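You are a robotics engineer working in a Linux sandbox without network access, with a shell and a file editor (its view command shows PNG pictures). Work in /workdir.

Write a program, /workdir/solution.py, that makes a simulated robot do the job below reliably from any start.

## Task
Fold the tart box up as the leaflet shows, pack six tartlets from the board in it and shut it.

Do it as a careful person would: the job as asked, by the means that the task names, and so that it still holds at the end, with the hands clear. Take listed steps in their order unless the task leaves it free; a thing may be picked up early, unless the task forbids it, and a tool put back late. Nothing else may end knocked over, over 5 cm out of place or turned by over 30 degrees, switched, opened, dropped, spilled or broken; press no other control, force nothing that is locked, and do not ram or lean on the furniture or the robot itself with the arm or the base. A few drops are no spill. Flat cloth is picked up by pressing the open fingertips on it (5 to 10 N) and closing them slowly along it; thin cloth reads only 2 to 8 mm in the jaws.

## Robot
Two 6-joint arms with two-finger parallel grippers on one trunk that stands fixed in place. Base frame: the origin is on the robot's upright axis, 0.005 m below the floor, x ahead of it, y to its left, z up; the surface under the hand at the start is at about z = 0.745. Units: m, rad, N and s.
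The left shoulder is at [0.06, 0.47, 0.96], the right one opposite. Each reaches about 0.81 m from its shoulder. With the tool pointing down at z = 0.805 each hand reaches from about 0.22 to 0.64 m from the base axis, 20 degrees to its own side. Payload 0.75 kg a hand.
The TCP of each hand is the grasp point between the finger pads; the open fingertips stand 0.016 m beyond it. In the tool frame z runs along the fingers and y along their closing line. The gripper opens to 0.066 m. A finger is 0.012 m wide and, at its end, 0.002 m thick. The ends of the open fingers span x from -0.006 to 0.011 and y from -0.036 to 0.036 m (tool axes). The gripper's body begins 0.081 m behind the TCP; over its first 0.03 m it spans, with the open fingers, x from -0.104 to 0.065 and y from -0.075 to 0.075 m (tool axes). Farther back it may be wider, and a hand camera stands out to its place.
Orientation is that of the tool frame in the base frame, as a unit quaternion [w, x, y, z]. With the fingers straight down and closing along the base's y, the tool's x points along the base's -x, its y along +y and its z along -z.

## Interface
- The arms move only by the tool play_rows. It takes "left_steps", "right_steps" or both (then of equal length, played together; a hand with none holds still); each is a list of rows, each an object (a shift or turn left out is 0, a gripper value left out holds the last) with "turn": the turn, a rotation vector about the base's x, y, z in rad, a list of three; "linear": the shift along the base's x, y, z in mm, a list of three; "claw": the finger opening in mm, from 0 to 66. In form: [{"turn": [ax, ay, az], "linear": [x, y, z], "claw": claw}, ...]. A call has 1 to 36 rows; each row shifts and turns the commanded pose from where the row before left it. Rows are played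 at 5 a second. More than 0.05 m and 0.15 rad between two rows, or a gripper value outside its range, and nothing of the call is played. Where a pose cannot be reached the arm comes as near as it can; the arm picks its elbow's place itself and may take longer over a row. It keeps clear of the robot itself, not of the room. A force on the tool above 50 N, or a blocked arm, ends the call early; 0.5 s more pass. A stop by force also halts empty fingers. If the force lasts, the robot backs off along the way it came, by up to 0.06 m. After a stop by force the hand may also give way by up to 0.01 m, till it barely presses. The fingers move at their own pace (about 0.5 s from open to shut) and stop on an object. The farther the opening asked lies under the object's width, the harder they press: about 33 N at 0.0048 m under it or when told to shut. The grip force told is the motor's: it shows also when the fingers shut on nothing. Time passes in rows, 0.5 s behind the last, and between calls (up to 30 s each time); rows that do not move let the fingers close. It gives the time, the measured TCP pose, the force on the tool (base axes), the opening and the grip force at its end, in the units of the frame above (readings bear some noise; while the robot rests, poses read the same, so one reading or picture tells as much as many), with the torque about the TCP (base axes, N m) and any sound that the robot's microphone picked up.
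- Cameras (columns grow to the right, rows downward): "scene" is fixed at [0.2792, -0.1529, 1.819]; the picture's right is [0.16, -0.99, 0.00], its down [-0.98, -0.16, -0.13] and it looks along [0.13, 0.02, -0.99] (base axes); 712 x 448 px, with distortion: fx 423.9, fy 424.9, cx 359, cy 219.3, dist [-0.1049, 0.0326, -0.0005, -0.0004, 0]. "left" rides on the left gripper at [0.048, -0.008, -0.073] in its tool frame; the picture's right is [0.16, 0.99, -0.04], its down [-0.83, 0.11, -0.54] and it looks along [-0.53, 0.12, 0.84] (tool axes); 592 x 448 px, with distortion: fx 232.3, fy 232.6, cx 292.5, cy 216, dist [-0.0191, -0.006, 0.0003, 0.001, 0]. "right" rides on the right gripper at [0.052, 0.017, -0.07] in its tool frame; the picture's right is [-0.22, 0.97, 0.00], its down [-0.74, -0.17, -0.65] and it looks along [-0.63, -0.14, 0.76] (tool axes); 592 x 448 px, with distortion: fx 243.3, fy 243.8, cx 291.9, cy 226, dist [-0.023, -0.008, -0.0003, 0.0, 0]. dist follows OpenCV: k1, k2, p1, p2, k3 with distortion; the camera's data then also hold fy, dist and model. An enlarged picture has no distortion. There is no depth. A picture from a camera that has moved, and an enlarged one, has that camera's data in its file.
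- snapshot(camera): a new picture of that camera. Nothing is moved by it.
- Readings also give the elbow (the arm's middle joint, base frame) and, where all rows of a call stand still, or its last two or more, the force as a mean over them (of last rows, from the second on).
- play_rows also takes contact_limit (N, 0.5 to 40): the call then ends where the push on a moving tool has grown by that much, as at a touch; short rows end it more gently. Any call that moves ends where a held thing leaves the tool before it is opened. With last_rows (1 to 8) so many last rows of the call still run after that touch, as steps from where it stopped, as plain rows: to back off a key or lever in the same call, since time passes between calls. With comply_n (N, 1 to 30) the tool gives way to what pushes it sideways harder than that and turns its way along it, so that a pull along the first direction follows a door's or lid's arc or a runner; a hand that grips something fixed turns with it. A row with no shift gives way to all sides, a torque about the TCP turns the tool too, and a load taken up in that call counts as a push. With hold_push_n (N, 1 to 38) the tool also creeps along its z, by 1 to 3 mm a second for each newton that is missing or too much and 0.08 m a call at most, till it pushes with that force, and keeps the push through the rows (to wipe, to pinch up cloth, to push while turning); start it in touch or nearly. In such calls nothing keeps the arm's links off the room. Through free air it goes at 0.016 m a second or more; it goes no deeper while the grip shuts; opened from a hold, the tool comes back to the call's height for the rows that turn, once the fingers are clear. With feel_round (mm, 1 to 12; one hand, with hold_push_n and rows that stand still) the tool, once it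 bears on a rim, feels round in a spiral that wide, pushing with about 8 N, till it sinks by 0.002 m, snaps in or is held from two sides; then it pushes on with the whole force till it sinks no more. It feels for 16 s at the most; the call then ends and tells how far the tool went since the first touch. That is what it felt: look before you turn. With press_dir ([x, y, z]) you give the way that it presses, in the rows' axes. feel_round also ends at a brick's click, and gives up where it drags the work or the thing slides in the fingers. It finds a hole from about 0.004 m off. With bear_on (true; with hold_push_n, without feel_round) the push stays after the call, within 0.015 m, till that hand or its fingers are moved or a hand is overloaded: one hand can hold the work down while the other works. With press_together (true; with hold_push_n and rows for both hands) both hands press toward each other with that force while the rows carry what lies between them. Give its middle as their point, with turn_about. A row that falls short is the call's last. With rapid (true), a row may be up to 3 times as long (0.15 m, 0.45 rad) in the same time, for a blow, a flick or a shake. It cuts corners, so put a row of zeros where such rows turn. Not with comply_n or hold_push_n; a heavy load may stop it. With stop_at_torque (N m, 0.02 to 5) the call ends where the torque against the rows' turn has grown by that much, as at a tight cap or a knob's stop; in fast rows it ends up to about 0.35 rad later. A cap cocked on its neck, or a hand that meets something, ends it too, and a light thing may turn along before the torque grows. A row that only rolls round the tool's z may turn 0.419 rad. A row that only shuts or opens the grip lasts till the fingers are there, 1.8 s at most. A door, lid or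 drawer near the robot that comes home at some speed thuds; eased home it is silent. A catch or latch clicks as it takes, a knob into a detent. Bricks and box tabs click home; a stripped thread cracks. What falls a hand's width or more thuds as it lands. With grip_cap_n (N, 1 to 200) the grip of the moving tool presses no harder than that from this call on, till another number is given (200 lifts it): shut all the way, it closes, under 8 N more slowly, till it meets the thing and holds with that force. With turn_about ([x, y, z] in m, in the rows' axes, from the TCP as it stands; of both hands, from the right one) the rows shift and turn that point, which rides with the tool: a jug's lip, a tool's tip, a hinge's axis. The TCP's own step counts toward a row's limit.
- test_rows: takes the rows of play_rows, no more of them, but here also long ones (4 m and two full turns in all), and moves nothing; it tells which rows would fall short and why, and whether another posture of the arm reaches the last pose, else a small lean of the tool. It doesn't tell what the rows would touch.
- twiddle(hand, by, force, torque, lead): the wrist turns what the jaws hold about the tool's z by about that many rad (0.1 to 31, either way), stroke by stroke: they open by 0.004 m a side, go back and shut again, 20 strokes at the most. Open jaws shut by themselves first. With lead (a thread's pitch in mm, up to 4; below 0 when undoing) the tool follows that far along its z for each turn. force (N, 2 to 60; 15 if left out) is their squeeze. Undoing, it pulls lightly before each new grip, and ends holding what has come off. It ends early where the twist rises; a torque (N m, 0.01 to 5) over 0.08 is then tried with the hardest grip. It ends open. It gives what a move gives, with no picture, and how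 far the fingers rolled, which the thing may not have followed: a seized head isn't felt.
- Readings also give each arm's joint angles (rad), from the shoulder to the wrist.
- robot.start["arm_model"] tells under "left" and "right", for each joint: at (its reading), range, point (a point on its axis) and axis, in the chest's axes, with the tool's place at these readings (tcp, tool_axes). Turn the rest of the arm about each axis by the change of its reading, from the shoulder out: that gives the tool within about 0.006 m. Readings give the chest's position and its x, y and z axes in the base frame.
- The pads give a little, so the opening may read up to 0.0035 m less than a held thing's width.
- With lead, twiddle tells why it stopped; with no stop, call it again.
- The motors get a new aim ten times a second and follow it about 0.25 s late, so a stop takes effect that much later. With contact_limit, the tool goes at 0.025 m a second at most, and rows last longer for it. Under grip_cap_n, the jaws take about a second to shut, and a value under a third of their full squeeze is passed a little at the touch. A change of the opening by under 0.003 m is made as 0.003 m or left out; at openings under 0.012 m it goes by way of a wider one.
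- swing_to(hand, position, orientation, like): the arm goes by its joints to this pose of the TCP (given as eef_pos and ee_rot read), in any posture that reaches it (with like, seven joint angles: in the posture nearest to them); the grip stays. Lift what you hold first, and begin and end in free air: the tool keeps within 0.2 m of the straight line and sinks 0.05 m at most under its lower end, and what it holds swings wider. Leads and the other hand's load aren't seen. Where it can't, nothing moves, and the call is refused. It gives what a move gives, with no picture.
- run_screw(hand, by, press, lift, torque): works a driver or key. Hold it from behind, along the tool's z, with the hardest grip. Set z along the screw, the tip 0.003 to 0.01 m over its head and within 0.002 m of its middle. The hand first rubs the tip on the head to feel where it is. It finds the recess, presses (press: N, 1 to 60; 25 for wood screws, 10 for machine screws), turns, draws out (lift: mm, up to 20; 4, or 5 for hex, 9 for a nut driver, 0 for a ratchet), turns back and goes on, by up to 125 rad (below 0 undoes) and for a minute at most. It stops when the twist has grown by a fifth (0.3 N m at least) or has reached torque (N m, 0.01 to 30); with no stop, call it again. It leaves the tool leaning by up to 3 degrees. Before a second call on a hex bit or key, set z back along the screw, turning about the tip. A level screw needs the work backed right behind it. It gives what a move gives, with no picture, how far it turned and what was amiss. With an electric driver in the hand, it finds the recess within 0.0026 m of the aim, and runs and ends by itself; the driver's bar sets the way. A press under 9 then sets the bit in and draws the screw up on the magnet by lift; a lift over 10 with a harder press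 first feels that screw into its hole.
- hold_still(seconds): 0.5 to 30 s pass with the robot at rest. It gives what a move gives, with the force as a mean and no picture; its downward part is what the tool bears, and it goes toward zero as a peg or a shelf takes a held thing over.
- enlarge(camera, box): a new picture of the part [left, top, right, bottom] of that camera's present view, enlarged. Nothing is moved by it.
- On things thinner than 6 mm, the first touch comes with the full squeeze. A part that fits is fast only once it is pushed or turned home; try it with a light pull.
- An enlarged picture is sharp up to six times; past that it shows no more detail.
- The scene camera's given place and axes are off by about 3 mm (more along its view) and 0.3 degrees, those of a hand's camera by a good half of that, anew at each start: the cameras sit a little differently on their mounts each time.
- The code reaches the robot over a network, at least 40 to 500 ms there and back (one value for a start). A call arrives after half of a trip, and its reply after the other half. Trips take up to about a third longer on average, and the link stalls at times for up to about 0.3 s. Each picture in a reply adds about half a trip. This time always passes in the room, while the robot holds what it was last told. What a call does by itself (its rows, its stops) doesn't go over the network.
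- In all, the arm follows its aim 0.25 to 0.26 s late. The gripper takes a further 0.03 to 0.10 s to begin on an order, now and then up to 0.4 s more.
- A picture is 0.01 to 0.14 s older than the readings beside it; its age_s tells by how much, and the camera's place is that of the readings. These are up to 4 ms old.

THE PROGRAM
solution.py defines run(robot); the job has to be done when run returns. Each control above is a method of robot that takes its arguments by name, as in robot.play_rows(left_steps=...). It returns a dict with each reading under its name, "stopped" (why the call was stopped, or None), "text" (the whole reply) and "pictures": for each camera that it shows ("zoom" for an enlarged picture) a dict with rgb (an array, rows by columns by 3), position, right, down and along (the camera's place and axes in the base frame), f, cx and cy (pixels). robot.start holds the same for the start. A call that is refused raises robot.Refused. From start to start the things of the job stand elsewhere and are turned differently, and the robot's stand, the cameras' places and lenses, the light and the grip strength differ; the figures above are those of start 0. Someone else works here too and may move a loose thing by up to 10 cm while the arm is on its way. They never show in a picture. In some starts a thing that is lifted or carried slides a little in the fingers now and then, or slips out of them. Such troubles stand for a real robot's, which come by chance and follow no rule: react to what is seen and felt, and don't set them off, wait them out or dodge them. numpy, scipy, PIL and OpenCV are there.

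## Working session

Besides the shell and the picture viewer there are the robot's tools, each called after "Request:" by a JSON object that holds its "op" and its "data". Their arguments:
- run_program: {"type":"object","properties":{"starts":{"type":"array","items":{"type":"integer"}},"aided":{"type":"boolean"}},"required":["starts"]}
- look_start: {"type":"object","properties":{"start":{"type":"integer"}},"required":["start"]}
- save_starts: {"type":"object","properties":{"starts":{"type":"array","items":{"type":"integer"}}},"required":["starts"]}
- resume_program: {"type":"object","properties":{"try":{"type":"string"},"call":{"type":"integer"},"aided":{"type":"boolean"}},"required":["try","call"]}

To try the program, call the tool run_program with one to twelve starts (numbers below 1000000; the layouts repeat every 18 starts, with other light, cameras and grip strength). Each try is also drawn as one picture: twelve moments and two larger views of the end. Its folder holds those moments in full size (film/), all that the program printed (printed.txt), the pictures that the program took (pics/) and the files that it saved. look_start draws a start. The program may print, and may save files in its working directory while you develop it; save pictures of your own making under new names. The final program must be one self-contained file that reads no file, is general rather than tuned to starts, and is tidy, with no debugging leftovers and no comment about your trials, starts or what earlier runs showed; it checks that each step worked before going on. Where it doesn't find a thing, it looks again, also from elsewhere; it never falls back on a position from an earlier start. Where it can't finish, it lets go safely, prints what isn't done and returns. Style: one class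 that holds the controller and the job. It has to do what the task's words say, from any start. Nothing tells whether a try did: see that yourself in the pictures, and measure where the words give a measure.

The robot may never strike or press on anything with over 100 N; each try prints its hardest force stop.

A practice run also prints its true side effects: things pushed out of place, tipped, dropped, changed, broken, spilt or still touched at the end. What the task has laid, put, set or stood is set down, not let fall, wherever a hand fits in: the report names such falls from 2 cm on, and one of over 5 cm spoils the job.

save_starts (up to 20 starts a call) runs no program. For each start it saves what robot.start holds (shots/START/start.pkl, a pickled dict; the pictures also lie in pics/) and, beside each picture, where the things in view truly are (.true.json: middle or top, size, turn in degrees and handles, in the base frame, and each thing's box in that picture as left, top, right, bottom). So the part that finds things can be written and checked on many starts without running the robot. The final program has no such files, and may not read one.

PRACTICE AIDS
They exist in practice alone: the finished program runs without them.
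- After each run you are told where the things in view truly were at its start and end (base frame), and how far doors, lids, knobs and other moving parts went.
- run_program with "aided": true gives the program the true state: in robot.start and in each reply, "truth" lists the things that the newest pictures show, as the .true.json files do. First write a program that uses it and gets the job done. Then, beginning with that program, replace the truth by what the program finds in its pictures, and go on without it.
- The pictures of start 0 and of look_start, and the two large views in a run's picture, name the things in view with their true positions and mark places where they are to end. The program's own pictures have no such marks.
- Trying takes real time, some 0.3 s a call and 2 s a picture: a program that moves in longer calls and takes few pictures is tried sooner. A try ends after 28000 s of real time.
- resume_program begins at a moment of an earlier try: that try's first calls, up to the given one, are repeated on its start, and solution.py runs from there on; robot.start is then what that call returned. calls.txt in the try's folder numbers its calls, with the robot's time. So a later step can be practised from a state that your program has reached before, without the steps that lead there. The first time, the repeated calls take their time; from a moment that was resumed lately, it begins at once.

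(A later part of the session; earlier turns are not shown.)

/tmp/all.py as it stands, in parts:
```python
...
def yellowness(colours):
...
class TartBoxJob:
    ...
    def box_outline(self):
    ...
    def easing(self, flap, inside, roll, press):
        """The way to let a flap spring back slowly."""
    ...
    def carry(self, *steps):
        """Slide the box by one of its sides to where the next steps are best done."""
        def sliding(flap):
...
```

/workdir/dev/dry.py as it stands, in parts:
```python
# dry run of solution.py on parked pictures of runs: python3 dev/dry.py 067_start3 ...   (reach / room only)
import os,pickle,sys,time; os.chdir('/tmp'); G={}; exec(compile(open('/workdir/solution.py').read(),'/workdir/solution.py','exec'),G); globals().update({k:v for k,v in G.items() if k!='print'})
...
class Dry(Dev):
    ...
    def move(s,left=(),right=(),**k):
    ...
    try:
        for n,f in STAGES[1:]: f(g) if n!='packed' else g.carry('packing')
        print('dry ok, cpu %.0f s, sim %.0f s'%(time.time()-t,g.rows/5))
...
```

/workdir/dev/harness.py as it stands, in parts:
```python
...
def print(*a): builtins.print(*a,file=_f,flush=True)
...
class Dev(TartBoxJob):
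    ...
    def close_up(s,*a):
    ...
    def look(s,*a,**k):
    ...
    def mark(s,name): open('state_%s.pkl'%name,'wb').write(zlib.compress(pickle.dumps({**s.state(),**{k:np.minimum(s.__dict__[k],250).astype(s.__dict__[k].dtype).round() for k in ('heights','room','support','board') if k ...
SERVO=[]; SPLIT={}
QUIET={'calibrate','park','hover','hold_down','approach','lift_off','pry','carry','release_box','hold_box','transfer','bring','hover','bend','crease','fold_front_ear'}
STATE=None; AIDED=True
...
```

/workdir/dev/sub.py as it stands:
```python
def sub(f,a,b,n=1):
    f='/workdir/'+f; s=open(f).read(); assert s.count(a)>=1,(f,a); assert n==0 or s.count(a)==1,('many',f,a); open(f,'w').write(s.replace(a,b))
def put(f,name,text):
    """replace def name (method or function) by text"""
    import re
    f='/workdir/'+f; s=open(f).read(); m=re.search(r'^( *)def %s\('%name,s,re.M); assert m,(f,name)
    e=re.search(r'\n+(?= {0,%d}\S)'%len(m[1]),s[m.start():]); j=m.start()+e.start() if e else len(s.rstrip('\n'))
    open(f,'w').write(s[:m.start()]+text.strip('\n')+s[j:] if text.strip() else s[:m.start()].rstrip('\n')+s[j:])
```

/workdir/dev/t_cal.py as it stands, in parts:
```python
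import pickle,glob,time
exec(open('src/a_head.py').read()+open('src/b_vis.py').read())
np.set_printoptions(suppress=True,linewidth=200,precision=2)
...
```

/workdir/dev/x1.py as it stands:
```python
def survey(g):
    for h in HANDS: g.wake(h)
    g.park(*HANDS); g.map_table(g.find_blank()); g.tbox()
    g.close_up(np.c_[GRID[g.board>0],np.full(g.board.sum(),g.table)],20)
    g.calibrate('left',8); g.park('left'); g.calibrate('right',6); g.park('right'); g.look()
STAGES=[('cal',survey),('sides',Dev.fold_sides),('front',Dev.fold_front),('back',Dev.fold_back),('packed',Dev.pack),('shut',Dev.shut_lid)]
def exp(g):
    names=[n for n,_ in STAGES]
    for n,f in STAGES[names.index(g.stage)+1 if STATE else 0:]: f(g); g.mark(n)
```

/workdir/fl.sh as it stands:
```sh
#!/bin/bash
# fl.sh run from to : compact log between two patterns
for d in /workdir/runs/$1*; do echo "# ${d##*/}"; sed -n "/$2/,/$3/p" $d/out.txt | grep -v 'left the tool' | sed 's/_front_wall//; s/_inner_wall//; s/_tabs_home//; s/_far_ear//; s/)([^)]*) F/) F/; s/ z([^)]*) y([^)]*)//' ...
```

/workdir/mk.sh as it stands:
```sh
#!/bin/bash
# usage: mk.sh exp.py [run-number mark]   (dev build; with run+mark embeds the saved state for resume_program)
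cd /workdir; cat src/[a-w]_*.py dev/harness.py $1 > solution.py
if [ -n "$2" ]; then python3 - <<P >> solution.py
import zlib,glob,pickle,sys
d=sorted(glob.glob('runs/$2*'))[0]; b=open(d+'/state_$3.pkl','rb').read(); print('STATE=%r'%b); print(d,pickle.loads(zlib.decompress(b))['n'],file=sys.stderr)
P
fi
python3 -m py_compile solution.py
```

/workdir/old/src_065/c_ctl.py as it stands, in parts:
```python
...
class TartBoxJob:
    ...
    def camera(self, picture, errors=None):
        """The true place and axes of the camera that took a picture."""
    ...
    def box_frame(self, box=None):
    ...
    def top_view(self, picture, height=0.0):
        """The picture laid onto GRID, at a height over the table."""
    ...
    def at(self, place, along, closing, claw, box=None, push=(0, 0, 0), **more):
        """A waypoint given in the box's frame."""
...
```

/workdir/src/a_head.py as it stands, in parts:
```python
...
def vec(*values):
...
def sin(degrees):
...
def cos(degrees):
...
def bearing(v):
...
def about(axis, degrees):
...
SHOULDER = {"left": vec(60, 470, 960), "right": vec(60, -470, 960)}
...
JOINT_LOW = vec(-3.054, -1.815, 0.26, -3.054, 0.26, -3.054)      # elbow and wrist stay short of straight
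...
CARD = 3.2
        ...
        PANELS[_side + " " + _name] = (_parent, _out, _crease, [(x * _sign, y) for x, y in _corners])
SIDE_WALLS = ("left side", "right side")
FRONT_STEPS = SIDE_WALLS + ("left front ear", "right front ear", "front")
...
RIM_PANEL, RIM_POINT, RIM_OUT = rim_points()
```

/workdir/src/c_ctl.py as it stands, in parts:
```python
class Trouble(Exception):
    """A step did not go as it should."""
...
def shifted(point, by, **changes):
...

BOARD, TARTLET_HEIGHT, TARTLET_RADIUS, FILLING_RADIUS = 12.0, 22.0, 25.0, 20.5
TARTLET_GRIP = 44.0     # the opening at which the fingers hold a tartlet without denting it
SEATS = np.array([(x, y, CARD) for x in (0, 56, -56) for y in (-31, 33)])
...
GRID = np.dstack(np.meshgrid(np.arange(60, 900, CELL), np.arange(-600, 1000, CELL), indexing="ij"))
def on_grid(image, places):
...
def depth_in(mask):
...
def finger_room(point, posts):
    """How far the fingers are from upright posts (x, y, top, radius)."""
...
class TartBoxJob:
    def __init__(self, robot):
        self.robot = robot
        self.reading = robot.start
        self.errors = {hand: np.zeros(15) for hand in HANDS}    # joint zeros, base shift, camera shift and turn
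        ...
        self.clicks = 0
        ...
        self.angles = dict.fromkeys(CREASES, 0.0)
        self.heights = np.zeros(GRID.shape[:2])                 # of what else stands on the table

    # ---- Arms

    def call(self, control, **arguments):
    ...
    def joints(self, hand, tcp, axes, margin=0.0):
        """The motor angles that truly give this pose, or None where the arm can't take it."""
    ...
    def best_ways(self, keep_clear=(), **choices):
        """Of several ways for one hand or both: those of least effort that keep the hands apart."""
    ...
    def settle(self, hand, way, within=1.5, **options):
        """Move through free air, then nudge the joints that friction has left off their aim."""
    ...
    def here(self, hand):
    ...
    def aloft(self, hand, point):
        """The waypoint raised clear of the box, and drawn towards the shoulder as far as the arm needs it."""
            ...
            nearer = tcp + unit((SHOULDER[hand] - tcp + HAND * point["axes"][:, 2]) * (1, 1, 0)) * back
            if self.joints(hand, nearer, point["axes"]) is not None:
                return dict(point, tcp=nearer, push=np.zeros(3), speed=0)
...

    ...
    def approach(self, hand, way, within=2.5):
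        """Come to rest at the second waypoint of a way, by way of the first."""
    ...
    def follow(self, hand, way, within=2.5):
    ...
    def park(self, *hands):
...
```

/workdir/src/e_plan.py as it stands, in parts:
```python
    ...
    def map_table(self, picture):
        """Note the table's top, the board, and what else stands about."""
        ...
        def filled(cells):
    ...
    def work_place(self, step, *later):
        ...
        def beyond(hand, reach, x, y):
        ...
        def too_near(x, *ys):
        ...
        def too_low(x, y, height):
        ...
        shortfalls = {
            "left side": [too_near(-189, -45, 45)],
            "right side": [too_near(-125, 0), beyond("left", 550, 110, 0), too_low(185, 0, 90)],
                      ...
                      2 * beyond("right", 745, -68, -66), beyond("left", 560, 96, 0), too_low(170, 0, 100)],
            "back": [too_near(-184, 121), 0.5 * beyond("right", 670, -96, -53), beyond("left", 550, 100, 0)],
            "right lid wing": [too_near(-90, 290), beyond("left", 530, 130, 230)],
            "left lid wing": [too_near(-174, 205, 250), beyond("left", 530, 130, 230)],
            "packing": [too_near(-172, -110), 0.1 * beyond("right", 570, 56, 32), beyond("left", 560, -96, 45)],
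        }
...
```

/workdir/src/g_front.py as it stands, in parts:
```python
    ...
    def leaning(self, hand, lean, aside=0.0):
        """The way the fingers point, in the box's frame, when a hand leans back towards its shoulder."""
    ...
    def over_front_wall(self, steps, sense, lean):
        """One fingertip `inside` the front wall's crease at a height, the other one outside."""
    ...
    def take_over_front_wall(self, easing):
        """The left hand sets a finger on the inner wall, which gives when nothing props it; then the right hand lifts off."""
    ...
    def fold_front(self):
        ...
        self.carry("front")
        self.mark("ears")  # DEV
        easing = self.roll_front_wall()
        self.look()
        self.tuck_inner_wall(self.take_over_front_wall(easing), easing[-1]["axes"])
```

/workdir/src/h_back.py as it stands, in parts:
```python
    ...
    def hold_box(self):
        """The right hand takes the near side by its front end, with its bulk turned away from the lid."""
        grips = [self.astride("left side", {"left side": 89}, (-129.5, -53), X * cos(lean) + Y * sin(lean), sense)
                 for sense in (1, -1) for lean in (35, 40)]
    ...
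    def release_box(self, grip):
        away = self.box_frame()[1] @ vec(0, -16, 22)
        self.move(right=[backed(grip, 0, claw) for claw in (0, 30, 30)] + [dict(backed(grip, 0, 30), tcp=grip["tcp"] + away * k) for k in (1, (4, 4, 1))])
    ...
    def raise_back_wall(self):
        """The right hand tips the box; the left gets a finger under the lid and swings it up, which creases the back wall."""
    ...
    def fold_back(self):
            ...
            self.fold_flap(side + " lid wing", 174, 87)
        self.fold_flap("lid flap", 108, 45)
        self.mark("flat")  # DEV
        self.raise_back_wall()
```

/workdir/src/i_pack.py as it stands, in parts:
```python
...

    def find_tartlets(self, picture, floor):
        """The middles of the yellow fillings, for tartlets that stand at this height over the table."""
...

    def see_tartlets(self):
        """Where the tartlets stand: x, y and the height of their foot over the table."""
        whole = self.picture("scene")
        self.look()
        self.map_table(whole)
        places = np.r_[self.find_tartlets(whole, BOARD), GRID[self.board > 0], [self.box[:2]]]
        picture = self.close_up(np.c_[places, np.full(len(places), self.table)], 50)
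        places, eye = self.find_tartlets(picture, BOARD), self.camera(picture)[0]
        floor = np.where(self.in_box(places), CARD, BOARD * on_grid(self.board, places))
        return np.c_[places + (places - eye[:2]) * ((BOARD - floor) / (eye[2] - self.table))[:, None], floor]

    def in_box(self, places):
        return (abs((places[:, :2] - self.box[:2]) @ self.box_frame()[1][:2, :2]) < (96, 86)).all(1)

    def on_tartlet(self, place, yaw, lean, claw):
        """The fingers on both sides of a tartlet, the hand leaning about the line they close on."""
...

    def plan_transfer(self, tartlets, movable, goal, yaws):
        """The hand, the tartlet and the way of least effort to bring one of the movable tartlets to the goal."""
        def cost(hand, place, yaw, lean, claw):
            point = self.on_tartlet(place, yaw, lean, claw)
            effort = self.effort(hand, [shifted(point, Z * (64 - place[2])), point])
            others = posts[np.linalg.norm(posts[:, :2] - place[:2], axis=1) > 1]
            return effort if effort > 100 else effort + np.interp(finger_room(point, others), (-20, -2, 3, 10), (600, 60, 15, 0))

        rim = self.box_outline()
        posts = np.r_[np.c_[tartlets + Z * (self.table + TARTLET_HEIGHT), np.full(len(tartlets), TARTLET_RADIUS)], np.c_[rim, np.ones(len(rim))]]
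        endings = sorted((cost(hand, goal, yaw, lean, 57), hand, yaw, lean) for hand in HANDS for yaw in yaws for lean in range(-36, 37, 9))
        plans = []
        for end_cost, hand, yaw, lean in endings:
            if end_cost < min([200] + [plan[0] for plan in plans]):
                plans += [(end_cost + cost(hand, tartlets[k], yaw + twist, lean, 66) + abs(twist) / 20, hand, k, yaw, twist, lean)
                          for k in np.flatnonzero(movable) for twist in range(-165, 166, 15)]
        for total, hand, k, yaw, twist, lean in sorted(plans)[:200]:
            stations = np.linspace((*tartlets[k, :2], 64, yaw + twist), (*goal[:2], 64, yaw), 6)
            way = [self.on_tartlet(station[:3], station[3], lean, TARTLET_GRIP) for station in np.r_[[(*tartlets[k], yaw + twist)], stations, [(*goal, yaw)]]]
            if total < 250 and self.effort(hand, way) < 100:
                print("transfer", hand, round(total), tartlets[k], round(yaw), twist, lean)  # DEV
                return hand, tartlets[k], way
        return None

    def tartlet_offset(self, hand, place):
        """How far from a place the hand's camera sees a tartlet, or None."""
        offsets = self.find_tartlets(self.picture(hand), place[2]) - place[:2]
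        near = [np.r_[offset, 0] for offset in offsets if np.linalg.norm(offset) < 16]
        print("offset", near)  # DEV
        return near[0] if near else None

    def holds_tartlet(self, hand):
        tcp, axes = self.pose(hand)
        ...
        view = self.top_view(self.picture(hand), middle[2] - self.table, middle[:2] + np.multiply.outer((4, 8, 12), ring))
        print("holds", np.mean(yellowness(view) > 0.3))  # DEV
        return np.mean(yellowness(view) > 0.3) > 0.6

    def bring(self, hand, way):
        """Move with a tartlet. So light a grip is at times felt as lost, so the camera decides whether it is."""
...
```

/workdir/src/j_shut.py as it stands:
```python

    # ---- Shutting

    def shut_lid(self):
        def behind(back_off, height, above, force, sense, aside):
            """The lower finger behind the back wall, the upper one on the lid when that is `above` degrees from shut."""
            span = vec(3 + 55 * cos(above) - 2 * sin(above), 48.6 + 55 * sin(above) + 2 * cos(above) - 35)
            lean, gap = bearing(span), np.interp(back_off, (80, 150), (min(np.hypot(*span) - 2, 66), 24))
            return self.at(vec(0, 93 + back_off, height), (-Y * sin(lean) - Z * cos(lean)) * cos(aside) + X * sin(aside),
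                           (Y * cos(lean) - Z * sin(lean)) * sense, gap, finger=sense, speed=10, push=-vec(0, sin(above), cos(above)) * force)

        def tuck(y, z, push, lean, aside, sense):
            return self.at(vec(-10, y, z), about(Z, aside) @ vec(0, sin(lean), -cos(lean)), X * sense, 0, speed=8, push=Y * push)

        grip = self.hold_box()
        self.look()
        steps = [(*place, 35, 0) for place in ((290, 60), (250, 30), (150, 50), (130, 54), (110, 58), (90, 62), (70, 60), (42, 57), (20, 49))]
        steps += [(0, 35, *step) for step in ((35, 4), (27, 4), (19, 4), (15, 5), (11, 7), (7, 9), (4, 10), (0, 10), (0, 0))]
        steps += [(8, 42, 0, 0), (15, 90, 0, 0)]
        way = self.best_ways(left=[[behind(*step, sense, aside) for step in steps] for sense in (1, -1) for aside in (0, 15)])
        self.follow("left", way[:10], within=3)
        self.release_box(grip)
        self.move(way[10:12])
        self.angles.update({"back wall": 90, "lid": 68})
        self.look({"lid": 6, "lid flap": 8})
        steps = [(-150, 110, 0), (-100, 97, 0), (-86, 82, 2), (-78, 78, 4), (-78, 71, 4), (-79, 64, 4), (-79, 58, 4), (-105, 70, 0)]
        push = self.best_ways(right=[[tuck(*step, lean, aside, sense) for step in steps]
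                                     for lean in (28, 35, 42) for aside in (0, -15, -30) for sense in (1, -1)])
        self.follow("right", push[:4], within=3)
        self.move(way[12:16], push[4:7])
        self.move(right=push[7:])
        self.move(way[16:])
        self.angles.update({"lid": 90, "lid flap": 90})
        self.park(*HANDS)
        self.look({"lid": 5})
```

```bash
cd /workdir && sed -n '/mark packed/,$p' runs/095_start0/out.txt | cut -c1-200; ./fl.sh 094 . end 200
```

```text
== mark packed 390 t=1125
396 look (4 -10 -4)  197/80 box=(-0 2 0) ls=92 fw=89 wt=85 bw=26 iw=94
398 shut_lid: L(5.9 99.5 34.0)(7.4 52.6 80.8) F(-3 7 5) g64.3/0 box=0 ls=91 wt=86 bw=91 iw=93 l=47
400 shut_lid: L(-2.8 87.9 36.5)(-2.8 33.5 70.4) F(-5 4 5) g62.1/1 box=(-7 -17 4) wt=87 bw=90 iw=92 l=60
401 look (-7 -17 4) l~61 lf~51 172/41 box=0
405 shut_lid: R(-9.0 -79.2 76.8) F(-4 -8 1) g0.0/26 box=(4 -5 -1) l=53 lf=54
406 shut_lid: L(17.1 104.3 49.0)(13.9 47.2 70.3) F(-6 9 22) g59.0/0 R(-8.3 -81.6 54.7) F(1 -4 1) g0.0/25 box=(6 -5 -2) l=59 lf=69
407 shut_lid: R(-9.6 -106.7 68.0) F(5 1 -6) g0.0/25 box=(5 -4 -2) lbe=89 bw=86 l=80 lf=-6 rbe=89
408 shut_lid: L(15.7 126.4 88.1)(12.2 67.7 103.9) F(-0 -1 -4) g58.9/0 box=(-0 -27 -3) bw=60 l=47 rlw=94
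410 look (2 21 -3) l~44 147/214 box=(0 -47 1)
== mark shut 410 t=1179
== mark end 410 t=1179
# 094_start1
427 look (-2 -3 -0)  299/56 box=(1 2 -0) iw=94 wt=85
429 shut_lid: L(2.6 242.8 50.1) F(-0 2 -3) g24.5/0 rF(-3 -3 22) box=(2 2 -0) iw=93 wt=86 l=0 bw=38
430 shut_lid: L(3.6 222.7 54.7) F(-2 1 -3) g35.3/0 rF(-3 -3 21) lf=70 l=1 bw=45
431 shut_lid: L(2.6 203.7 58.8) F(-0 3 -4) g47.3/0 rF(-1 -2 21) lf=74 l=2 bw=53
432 shut_lid: L(3.8 182.1 64.9) F(-5 4 1) g58.3/0 rF(-3 -3 21) l=4 bw=63
433 shut_lid: L(3.1 163.4 59.6) F(-4 5 2) g64.2/0 rF(-3 -3 21) bw=73
434 shut_lid: L(4.1 135.3 56.5) F(-5 5 2) g64.2/0 rF(-3 -3 21) l=5 bw=88
435 shut_lid: L(8.5 117.6 49.7) F(-4 7 2) g64.0/0 rF(-2 -1 21) l=20 bw=91 rbe=92
436 shut_lid: L(10.4 98.2 38.2) F(-6 11 8) g64.0/0 rF(-2 -3 20) box=(3 1 -1) l=45 lbe=96 rbe=96
437 lower: L(10.2 97.1 37.9) F(-4 12 10) g64.0/0 rF(-2 -3 19) lbe=100 rbe=100
439 lower: L(4.1 91.6 35.3) F(-4 6 5) g64.4/1 box=(0 -7 2) l=56 lbe=101
440 lower: L(4.5 91.3 35.4) F(-3 3 4) g61.7/1 lf=77 l=66 lbe=100
441 look (-1 -8 2) l~66 lf~74 286/51 box=0
444 shut_lid: lF(-1 4 4) R(-11.4 -83.4 80.2) F(-5 -5 2) g0.0/24 lf=87 l=68 lbe=94 rbe=94
445 shut_lid: lF(-4 5 5) R(-11.1 -72.5 75.3) F(-4 -5 2) g0.0/24 lf=110 bw=90 rbe=92
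446 shut_lid: lF(-3 6 4) R(-10.5 -71.1 69.9) F(-4 -5 3) g0.0/24 lf=112
447 shut_lid: lF(-3 5 3) R(-11.5 -69.5 57.3) F(0 -0 2) g0.0/23 l=70
448 lower: L(6.9 94.4 35.3) F(-3 8 8) g61.7/0 rF(1 0 -0) box=(2 -5 -1) lf=122 l=72 bw=91
449 lower: L(7.0 93.0 38.0) F(-5 10 15) g58.7/0 rF(0 -3 -1) l=75
450 lower: L(7.5 93.7 40.9) F(-6 13 19) g58.3/0 rF(0 -4 -2) box=(2 -6 -1) lf=120 l=77
451 shut_lid: lF(-0 2 8) R(-10.5 -104.5 70.0) F(5 3 -3) g0.0/23 box=(1 -6 -1) lf=88 l=92 bw=90
452 lower: L(6.6 94.6 33.9) F(-3 7 11) g58.9/0 rbe=93
453 lower: L(6.5 94.1 34.4) F(-2 7 3) g58.5/0 
454 shut_lid: L(2.3 99.0 40.9) F(4 -9 -3) g58.7/0 
455 shut_lid: L(0.7 105.4 87.7) F(-0 -0 -4) g58.7/0 
457 look (-0 -6 -1) l~93 207/135 box=(2 1 -0)
459 look (-0 -0 -0)  191/137 
== mark end 459 t=1031
```

```bash
cd /workdir && python3 - <<'E'
exec(open('dev/sub.py').read())
f='src/i_pack.py'
put(f,'find_tartlets','''
    def find_tartlets(self, picture, floor, places, margin):
        """The middles of the round yellow fillings near some places, for tartlets that stand at this height over the table."""
        low, high = places[:, :2].min(0) - margin, places[:, :2].max(0) + margin
        grid = np.dstack(np.mgrid[low[0]:high[0], low[1]:high[1]])
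        view = self.top_view(picture, floor + TARTLET_HEIGHT - 2, grid)
        slope = np.array(np.gradient(cv2.GaussianBlur(np.log(np.maximum(view @ vec(1, 1, -1), 0) + 20), (0, 0), 0.6)))
        offsets = np.mgrid[-25:26, -25:26]
        ring = np.exp(-(np.hypot(*offsets) - FILLING_RADIUS) ** 2 / 0.8)
        inwards = -offsets * ring / ring.sum() / FILLING_RADIUS
        fit = sum(cv2.filter2D(part / (np.hypot(*slope) + 0.02), -1, kernel) for part, kernel in zip(slope, inwards))
        found = (fit > 0.63) & (fit == cv2.dilate(fit, np.ones((41, 41)))) & (cv2.blur(yellowness(view), (25, 25)) > 0.18)
        return grid[found][np.argsort(-fit[found])][:len(SEATS)]
''')
put(f,'see_tartlets','''
    def see_tartlets(self):
        """Where the tartlets stand: x, y and the height of their foot over the table."""
        self.look()
        self.map_table(self.picture("scene"))
        area = np.r_[GRID[self.board > 0], [self.box[:2]]]
        for margin in (100, 250):
            picture = self.close_up(np.c_[area, np.full(len(area), self.table)], margin)
            places = self.find_tartlets(picture, BOARD, area, margin)
            if len(places) == len(SEATS):
                break
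        floor, eye = np.where(self.in_box(places), CARD, BOARD * on_grid(self.board, places)), self.camera(picture)[0]
        return np.c_[places + (places - eye[:2]) * ((BOARD - floor) / (eye[2] - self.table))[:, None], floor]
''')
sub('src/c_ctl.py','25.0, 20.5','25.0, 19.8')
put(f,'plan_transfer','''
    def plan_transfer(self, tartlets, movable, goal, yaws):
        """The hand, the tartlet and the way of least effort to bring one of the movable tartlets to the goal."""
        def cost(hand, place, yaw, lean, claw, others):
            point = self.on_tartlet(place, yaw, lean, claw)
            effort = self.effort(hand, [shifted(point, Z * (CARRY_HEIGHT - place[2])), point])
            if effort > 100:
                return np.inf
            tops = np.c_[tartlets[others] + Z * (self.table + TARTLET_HEIGHT), np.full(others.sum(), TARTLET_RADIUS)]
            return effort + np.interp(finger_room(point, np.r_[tops, rim]), (-20, -2, 3, 10), (600, 60, 15, 0))

        rim, inside, plans = np.c_[self.box_outline(), np.ones(len(RIM_POINT))], self.in_box(tartlets), []
        endings = sorted((cost(hand, goal, yaw, lean, 57, ~(movable & inside)), hand, yaw, lean)
                         for hand in HANDS for yaw in yaws for lean in range(-36, 37, 9))
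        for end_cost, hand, yaw, lean in endings:
            if end_cost < min([200] + [plan[0] for plan in plans]):
                for k in np.flatnonzero(movable):
                    opening, others = 58 if inside[k] else 66, np.arange(len(tartlets)) != k
                    plans += [(end_cost + cost(hand, tartlets[k], yaw + twist, lean, opening, others) + abs(twist) / 20,
                               hand, k, yaw, twist, lean, opening) for twist in range(-165, 166, 15)]
        for total, hand, k, yaw, twist, lean, opening in sorted(plans)[:200]:
            stations = np.r_[[(*tartlets[k], yaw + twist)],
                             np.linspace((*tartlets[k, :2], CARRY_HEIGHT, yaw + twist), (*goal[:2], CARRY_HEIGHT, yaw), 6), [(*goal, yaw)]]
            way = [self.on_tartlet(station[:3], station[3], lean, TARTLET_GRIP) for station in stations]
            if total < 250 + 250 * inside[k] and self.effort(hand, way) < 100:
                print("transfer", hand, round(total), tartlets[k], round(yaw), twist, lean)  # DEV
                return hand, tartlets[k], way, opening
        return None
''')
put(f,'tartlet_offset','''
    def tartlet_offset(self, hand, place):
        """How far from a place the hand's camera sees a tartlet, or None."""
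        offsets = self.find_tartlets(self.picture(hand), place[2], place[None], 42) - place[:2]
        near = [np.r_[offset, 0] for offset in offsets if np.linalg.norm(offset) < 16]
        if not near or abs(near[0]).max() > 4: print("offset", near)  # DEV
        return near[0] if near else None
''')
sub(f,'''        print("holds", np.mean(yellowness(view) > 0.3))  # DEV
        return np.mean(yellowness(view) > 0.3) > 0.6''','''        print("holds", np.percentile(yellowness(view) * 100, (10, 50)).round(), round(self.gap(hand), 1), self.reading[hand + "_grip_force"])  # DEV
        return np.mean(yellowness(view) > 0.25) > 0.6''')
put(f,'transfer','''
    def transfer(self, hand, tartlet, way, opening, aside=np.zeros(3)):
        """Carry a tartlet along a way, low and lightly held, and tell whether it got there.

        It comes down `aside` of its goal, clear of its neighbours, and is then eased over.
        """
        self.approach(hand, [dict(way[1], claw=opening)] * 2)
        offset = self.tartlet_offset(hand, tartlet)
        if offset is None:
            return False
        grasp, down = shifted(way[0], offset), way[-1]
        self.settle(hand, [shifted(grasp, Z * 20, claw=opening)], 2.5)
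        self.settle(hand, [dict(grasp, claw=opening)], 2.5)
        self.move(**{hand: [grasp] * 8}, grip_cap_n=2)
        held = (self.bring(hand, [shifted(grasp, Z * 12, speed=5), shifted(way[1], offset), *way[2:-2], shifted(way[-2], aside)])
                and self.holds_tartlet(hand) and self.bring(hand, [shifted(down, aside + Z * 28)])
                and self.bring(hand, [shifted(down, aside + Z * 5), shifted(down, Z * 4, speed=4)]))
        if held:
            self.move(**{hand: [dict(down, speed=2)]})
        released = dict(self.here(hand), claw=57)
        self.move(**{hand: [released] * 5})
        self.move(**{hand: [shifted(released, Z * 14, speed=4), self.aloft(hand, released)]})
        return held
''')
put(f,'pack','''
    def pass_on(self, tartlets, movable):
        """Set a tartlet down on the part of the board that the other hand reaches."""
        spots = GRID[depth_in(self.board) > 34]
        spots = spots[(np.linalg.norm(spots[:, None] - tartlets[:, :2], axis=2) > 66).all(1)]
        for spot in spots[np.linalg.norm(spots - SHOULDER["left"][:2], axis=1).argsort()][:200:20]:
            plan = self.plan_transfer(tartlets, movable, np.r_[spot, BOARD], range(0, 360, 30))
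            if plan:
                self.transfer(*plan)
                self.park(plan[0])
                return
        raise Trouble("no tartlet is in reach")

    def pack(self):
        """Fill the seats. Only a tartlet that was set down counts; one that slipped into the box is taken up again."""
        for _ in range(30):
            tartlets = self.see_tartlets()
            origin, axes = self.box_frame()
            seats = origin * (1, 1, 0) + SEATS @ axes.T
            seated = np.linalg.norm(tartlets[:, None] - seats, axis=2) < 16
            self.filled &= seated.any(0)
            if self.filled.all() or len(tartlets) != 6: print("tarts", ((tartlets - origin) @ axes)[self.in_box(tartlets), :2].round().astype(int).tolist(), len(tartlets))  # DEV
            if self.filled.all():
                return
            seat, loose = self.filled.argmin(), ~seated[:, self.filled].any(1)
            astray = loose & self.in_box(tartlets)
            plan = self.plan_transfer(tartlets, astray if astray.any() else loose, seats[seat], self.box[2] + vec(0, 180))
            if plan:
                self.filled[seat] = self.transfer(*plan, axes @ X * 6 * np.sign(SEATS[seat, 0]))
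                self.park(plan[0])
            else:
                self.pass_on(tartlets, loose)
        raise Trouble("the tartlets are not all in the box")
''')
sub('src/c_ctl.py','SEATS = ','CARRY_HEIGHT = 64.0     # of a tartlet\'s foot, which just clears the walls\nSEATS = ')
sub('src/c_ctl.py','''stands on the table

''','''stands on the table
        self.filled = np.zeros(len(SEATS), bool)

''')
sub('src/c_ctl.py','''            if self.joints(hand, nearer, point["axes"]) is not None:''','''            q = self.joints(hand, nearer, point["axes"])
            if q is not None and q[2] > JOINT_LOW[2] + 0.1:''')
sub('src/h_back.py','''        self.raise_back_wall()''','''        self.raise_back_wall()
        self.carry("packing")''')
sub('src/h_back.py','(-129.5, -53)','(-130.5, -46)')
sub('src/h_back.py','vec(0, -16, 22)','vec(-3, -16, 22)')
sub('src/h_back.py','"lid flap", 108, 45','"lid flap", 114, 50')
sub('src/e_plan.py','beyond("left", 560, -96, 45)]','beyond("left", 560, -96, 45), beyond("left", 620, 0, -16)]')
open('src/j_shut.py','w').write('''
    # ---- Shutting

    def from_behind(self, hold, place, lean, gap, finger, push):
        """The left hand leaning back over the lid's crease, with its front (-1) or its rear (1) fingertip at a place."""
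        sense, aside = hold
        return dict(self.at(place, (-Y * sin(lean) - Z * cos(lean)) * cos(aside) + X * sin(aside), (Y * cos(lean) - Z * sin(lean)) * sense,
                            gap, finger=finger * sense, speed=10, push=push), hold=hold)

    def on_lid(self, hold, above, span):
        """The front finger `span` from the crease on the lid, which is `above` degrees from shut."""
        normal = vec(0, sin(above), cos(above))
        return self.from_behind(hold, LID_CREASE + np.cross(X, normal) * span + normal * 2.6, min(above - 8, 45), 66, -1, -normal * 200 / span)

    def over_lid_crease(self, hold, above, force):
        """The front finger on the lid, and the rear one behind the back wall, where it keeps the box from sliding."""
        normal, rear = vec(0, sin(above), cos(above)), vec(0, 92, 35)
        span = LID_CREASE + np.cross(X, normal) * 54 + normal * 2.6 - rear
        return self.from_behind(hold, rear, bearing((-span[1], span[2])), min(np.linalg.norm(span) - 2, 66), 1, -normal * force)

    def lower_lid(self):
        """The right hand holds the box while the left swings the back wall up and the lid over."""
        def swing(hold):
            steps = (383, 60, 24), (343, 30, 24), (243, 50, 24), (223, 54, 36), (203, 58, 48), (183, 62, 60), (163, 60, 66), (135, 57, 66)
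            return ([self.from_behind(hold, vec(0, y, z), 45, gap, 1, np.zeros(3)) for y, z, gap in steps]
                    + [self.on_lid(hold, *step) for step in ((84, 75), (76, 95), (67, 110), (58, 110), (49, 110), (36, 105), (24, 90))])

        grip = self.hold_box()
        self.look()
        way = self.best_ways(left=[swing((sense, aside)) for sense in (1, -1) for aside in (0, 10, 20, -10)])
        self.follow("left", way[:-2], within=3)
        self.release_box(grip)
        self.move(way[-2:])
        self.angles.update({"back wall": 90, "lid": 66})
        return way[0]["hold"]

    def tuck_lid_flap(self, hold, above=18):
        """With the lid ajar, a right finger folds its flap in over the front wall; the lid then goes down a little."""
        def pushing(lean, aside):
            steps = [(*(crease - radius * vec(cos(a), sin(a)) - (5, 3)), push) for radius, a, push in
                     ((85, 0, 0), (44, 22, 0), (36, 40, 0), (33, 55, 1), (33, 70, 2), (33, 86, 3))]
            steps += [(-78, 62, 3), (-79, 57, 3), (-79, 57, 3), (-79, 57, 3), (-105, 70, 0)]
            return [self.at(vec(-10, y, z), about(Z, aside) @ vec(0, sin(lean), -cos(lean)), X, 0, speed=6, push=Y * push) for y, z, push in steps]

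        aim = above
        self.look({"lid": 6, "lid flap": 8})
        self.move([self.on_lid(hold, 22, 54)])
        for _ in range(4):
            self.move([self.over_lid_crease(hold, aim, 4)] * 2)
            self.angles["lid"] = 90 - above
            self.look({"lid": 6, "lid flap": 8})
            off = 90 - self.angles["lid"] - above
            if abs(off) < 2.5:
                break
            aim -= 0.7 * np.clip(off, -8, 8)
        crease = LID_CREASE[1:] + 162.7 * vec(-cos(above + off), sin(above + off))
        way = self.best_ways(right=[pushing(lean, aside) for lean in (25, 32, 40) for aside in (0, -15, -30)])
        self.follow("right", way[:6])
        self.move([self.over_lid_crease(hold, aim - less, force) for less, force in ((3, 4), (6, 5), (9, 6), (11, 7), (11, 7))], way[6:-1])
        self.move(right=way[-1:])
        self.angles.update({"lid": 81, "lid flap": 90})
        self.move(right=[shifted(way[-1], self.box_frame()[1] @ vec(0, *by)) for by in ((0, 50), (35, 50))])
        self.look({"lid": 6, "lid flap": 25}, ["right"])

    def shut_lid(self):
        hold = self.lower_lid()
        self.tuck_lid_flap(hold)
        way = [self.over_lid_crease(hold, *step) for step in ((4, 10), (0, 10), (0, 10), (0, 10), (0, 0))]
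        self.move(way + [shifted(way[-1], self.box_frame()[1] @ vec(0, *by)) for by in ((8, 7), (15, 55))])
        self.angles.update({"lid": 90, "lid flap": 90})
        self.park(*HANDS)
        self.look({"lid": 5})
''')
sub('src/a_head.py','SIDE_WALLS = ','LID_CREASE = vec(0, 86.5, 49.4)       # when the back wall is up\nSIDE_WALLS = ')
sub('dev/dry.py',"f(g) if n!='packed' else g.carry('packing')","n=='packed' or f(g)")
sub('dev/harness.py',"'crease','fold_front_ear'}","'crease','fold_front_ear','seat_far_ear','fold_back_ears','raise_back_wall'}")
E
./mk.sh dev/x1.py && python3 dev/dry.py 067_start11 095_start{0,16} 2>&1 | cut -c1-200 | grep -v goal
```

```text
067_start11
plan 60 -2
   fold_front_ear:1034 room 4
   fold_front_ear:1036 room -0
plan 226 110
   fold_back_ears:1176 room 70 l7/8
dry ok, cpu 18 s, sim 746 s
095_start0
plan 20000 422
   crease:959 room 425 l16/51 l17/51 l18/51 l19/51 l20/51 l21/51
TROUBLE the left arm can't reach there ['<module>:34', 'fold_sides:1000', 'crease:959', 'follow:596', 'move:20', 'move:528', 'path:510']
095_start16
plan 65 6
dry ok, cpu 16 s, sim 651 s
```

```bash
cd /workdir && python3 - <<'E'
exec(open('dev/sub.py').read())
sub('src/e_plan.py','[too_near(-189, -45, 45)]','[too_near(-189, -45, 45), beyond("left", 550, 100, 0)]')
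sub('src/e_plan.py','-96, -53), beyond("left", 550, 100, 0)]','-96, -46), beyond("left", 550, 100, 0), too_low(192, 100, 105)]')
E
./mk.sh dev/x1.py && python3 dev/dry.py 067_start{11,8} 095_start{0,6,17} 068_start13 091_start{2,10} 2>&1 | cut -c1-200 | grep -v -E "goal|plan [0-9][0-9] "
```

```text
067_start11
   fold_front_ear:1034 room 4
   fold_front_ear:1036 room -0
plan 216 110
   fold_back_ears:1176 room 70 l7/8
dry ok, cpu 19 s, sim 746 s
067_start8
dry ok, cpu 16 s, sim 655 s
095_start0
   take_over_front_wall:1095 room 4
   take_over_front_wall:1097 room 4
dry ok, cpu 16 s, sim 663 s
095_start6
   tuck_inner_wall:1121 room 35 r0/5 r1/5 r2/5 r3/5 r4/5
TROUBLE the right arm can't reach there ['<module>:34', 'fold_front:1143', 'tuck_inner_wall:1121', 'move:20', 'move:528', 'path:510']
095_start17
dry ok, cpu 18 s, sim 665 s
068_start13
dry ok, cpu 16 s, sim 649 s
091_start2
dry ok, cpu 18 s, sim 663 s
091_start10
dry ok, cpu 17 s, sim 651 s
```

```bash
cd /workdir && python3 - <<'E'
exec(open('dev/sub.py').read())
put('src/g_front.py','tuck_inner_wall','''
    def tuck_inner_wall(self, hold):
        """One finger of the left hand backs the front wall while the other turns the inner wall down to its slots."""
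        down = [(36, 34, 48, 4), (34, 28, 40, 3), (30, 25, 32, 2), (26, 23, 27, 2), (23, 18, 23.5, 2), (22, 12, 23.5, 3), (22, 10, 23.5, 4)]
        squeeze = [(20, 10, 0, 2), (14, 12, 0, 1)] + [(10, 14, 0, 0)] * 5
        self.look()
        self.move(self.over_front_wall(down, *hold))
        for _ in range(8):
            self.move(self.over_front_wall(squeeze, *hold))
            if self.gap("left") < 10.5:
                break
        self.angles["inner wall"] = 90

    def press_tabs_home(self, hold):
        """While the left hand pinches the two walls together, the right presses on their top till both tabs have clicked."""
        def pressing(lean, aside):
            return [self.at(vec(-68, -74, height), self.leaning("right", lean, aside), Y, 40, finger=-1, speed=5) for height in (80, 62, 50)]

        above, near, top = self.best_ways(right=[pressing(lean, aside) for lean in range(35, 61, 5) for aside in (-20, -10, 0, 12, 20)])
        down = self.box_frame()[1] @ vec(0, 0.15, -1)
        for _ in range(3):
            self.move(self.over_front_wall([(10, 13, 0, press) for press in (0, 8, 16, 16, 16)], *hold))
            self.settle("right", [above, near], 2)
            for press in (8, 16, 24, 32):
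                self.move(right=[dict(top, push=down * press * part) for part in (0.5, 1, 1, 1, 1)])
                if self.clicks >= 2:
                    break
            self.move(self.over_front_wall([(10, 13, 0, 0), (11, 13, 12, 0), (14, 13, 18, 0)] + [(22, 13, 36, 0)] * 3, *hold))
            if self.clicks >= 2:
                break
            self.move(right=[top, near])
        self.move(self.over_front_wall([(22, 70, 36, 0)], *hold))
        self.move(right=[top, above])
        self.park(*HANDS)
        self.look({"front wall": 10})
        if self.clicks < 2:
            raise Trouble("the front wall's tabs won't click home")
''')
sub('src/g_front.py','''        self.tuck_inner_wall(self.take_over_front_wall(easing), easing[-1]["axes"])''','''        hold = self.take_over_front_wall(easing)
        self.tuck_inner_wall(hold)
        self.press_tabs_home(hold)''')
sub('src/g_front.py','''        self.mark("ears")  # DEV
''','''        self.mark("ears")  # DEV
        self.clicks = 0
''')
E
./mk.sh dev/x1.py && python3 dev/dry.py 095_start6 2>&1 | cut -c1-200 | grep -v -E "goal"
```

```text
095_start6
plan 64 3
dry ok, cpu 19 s, sim 666 s
```

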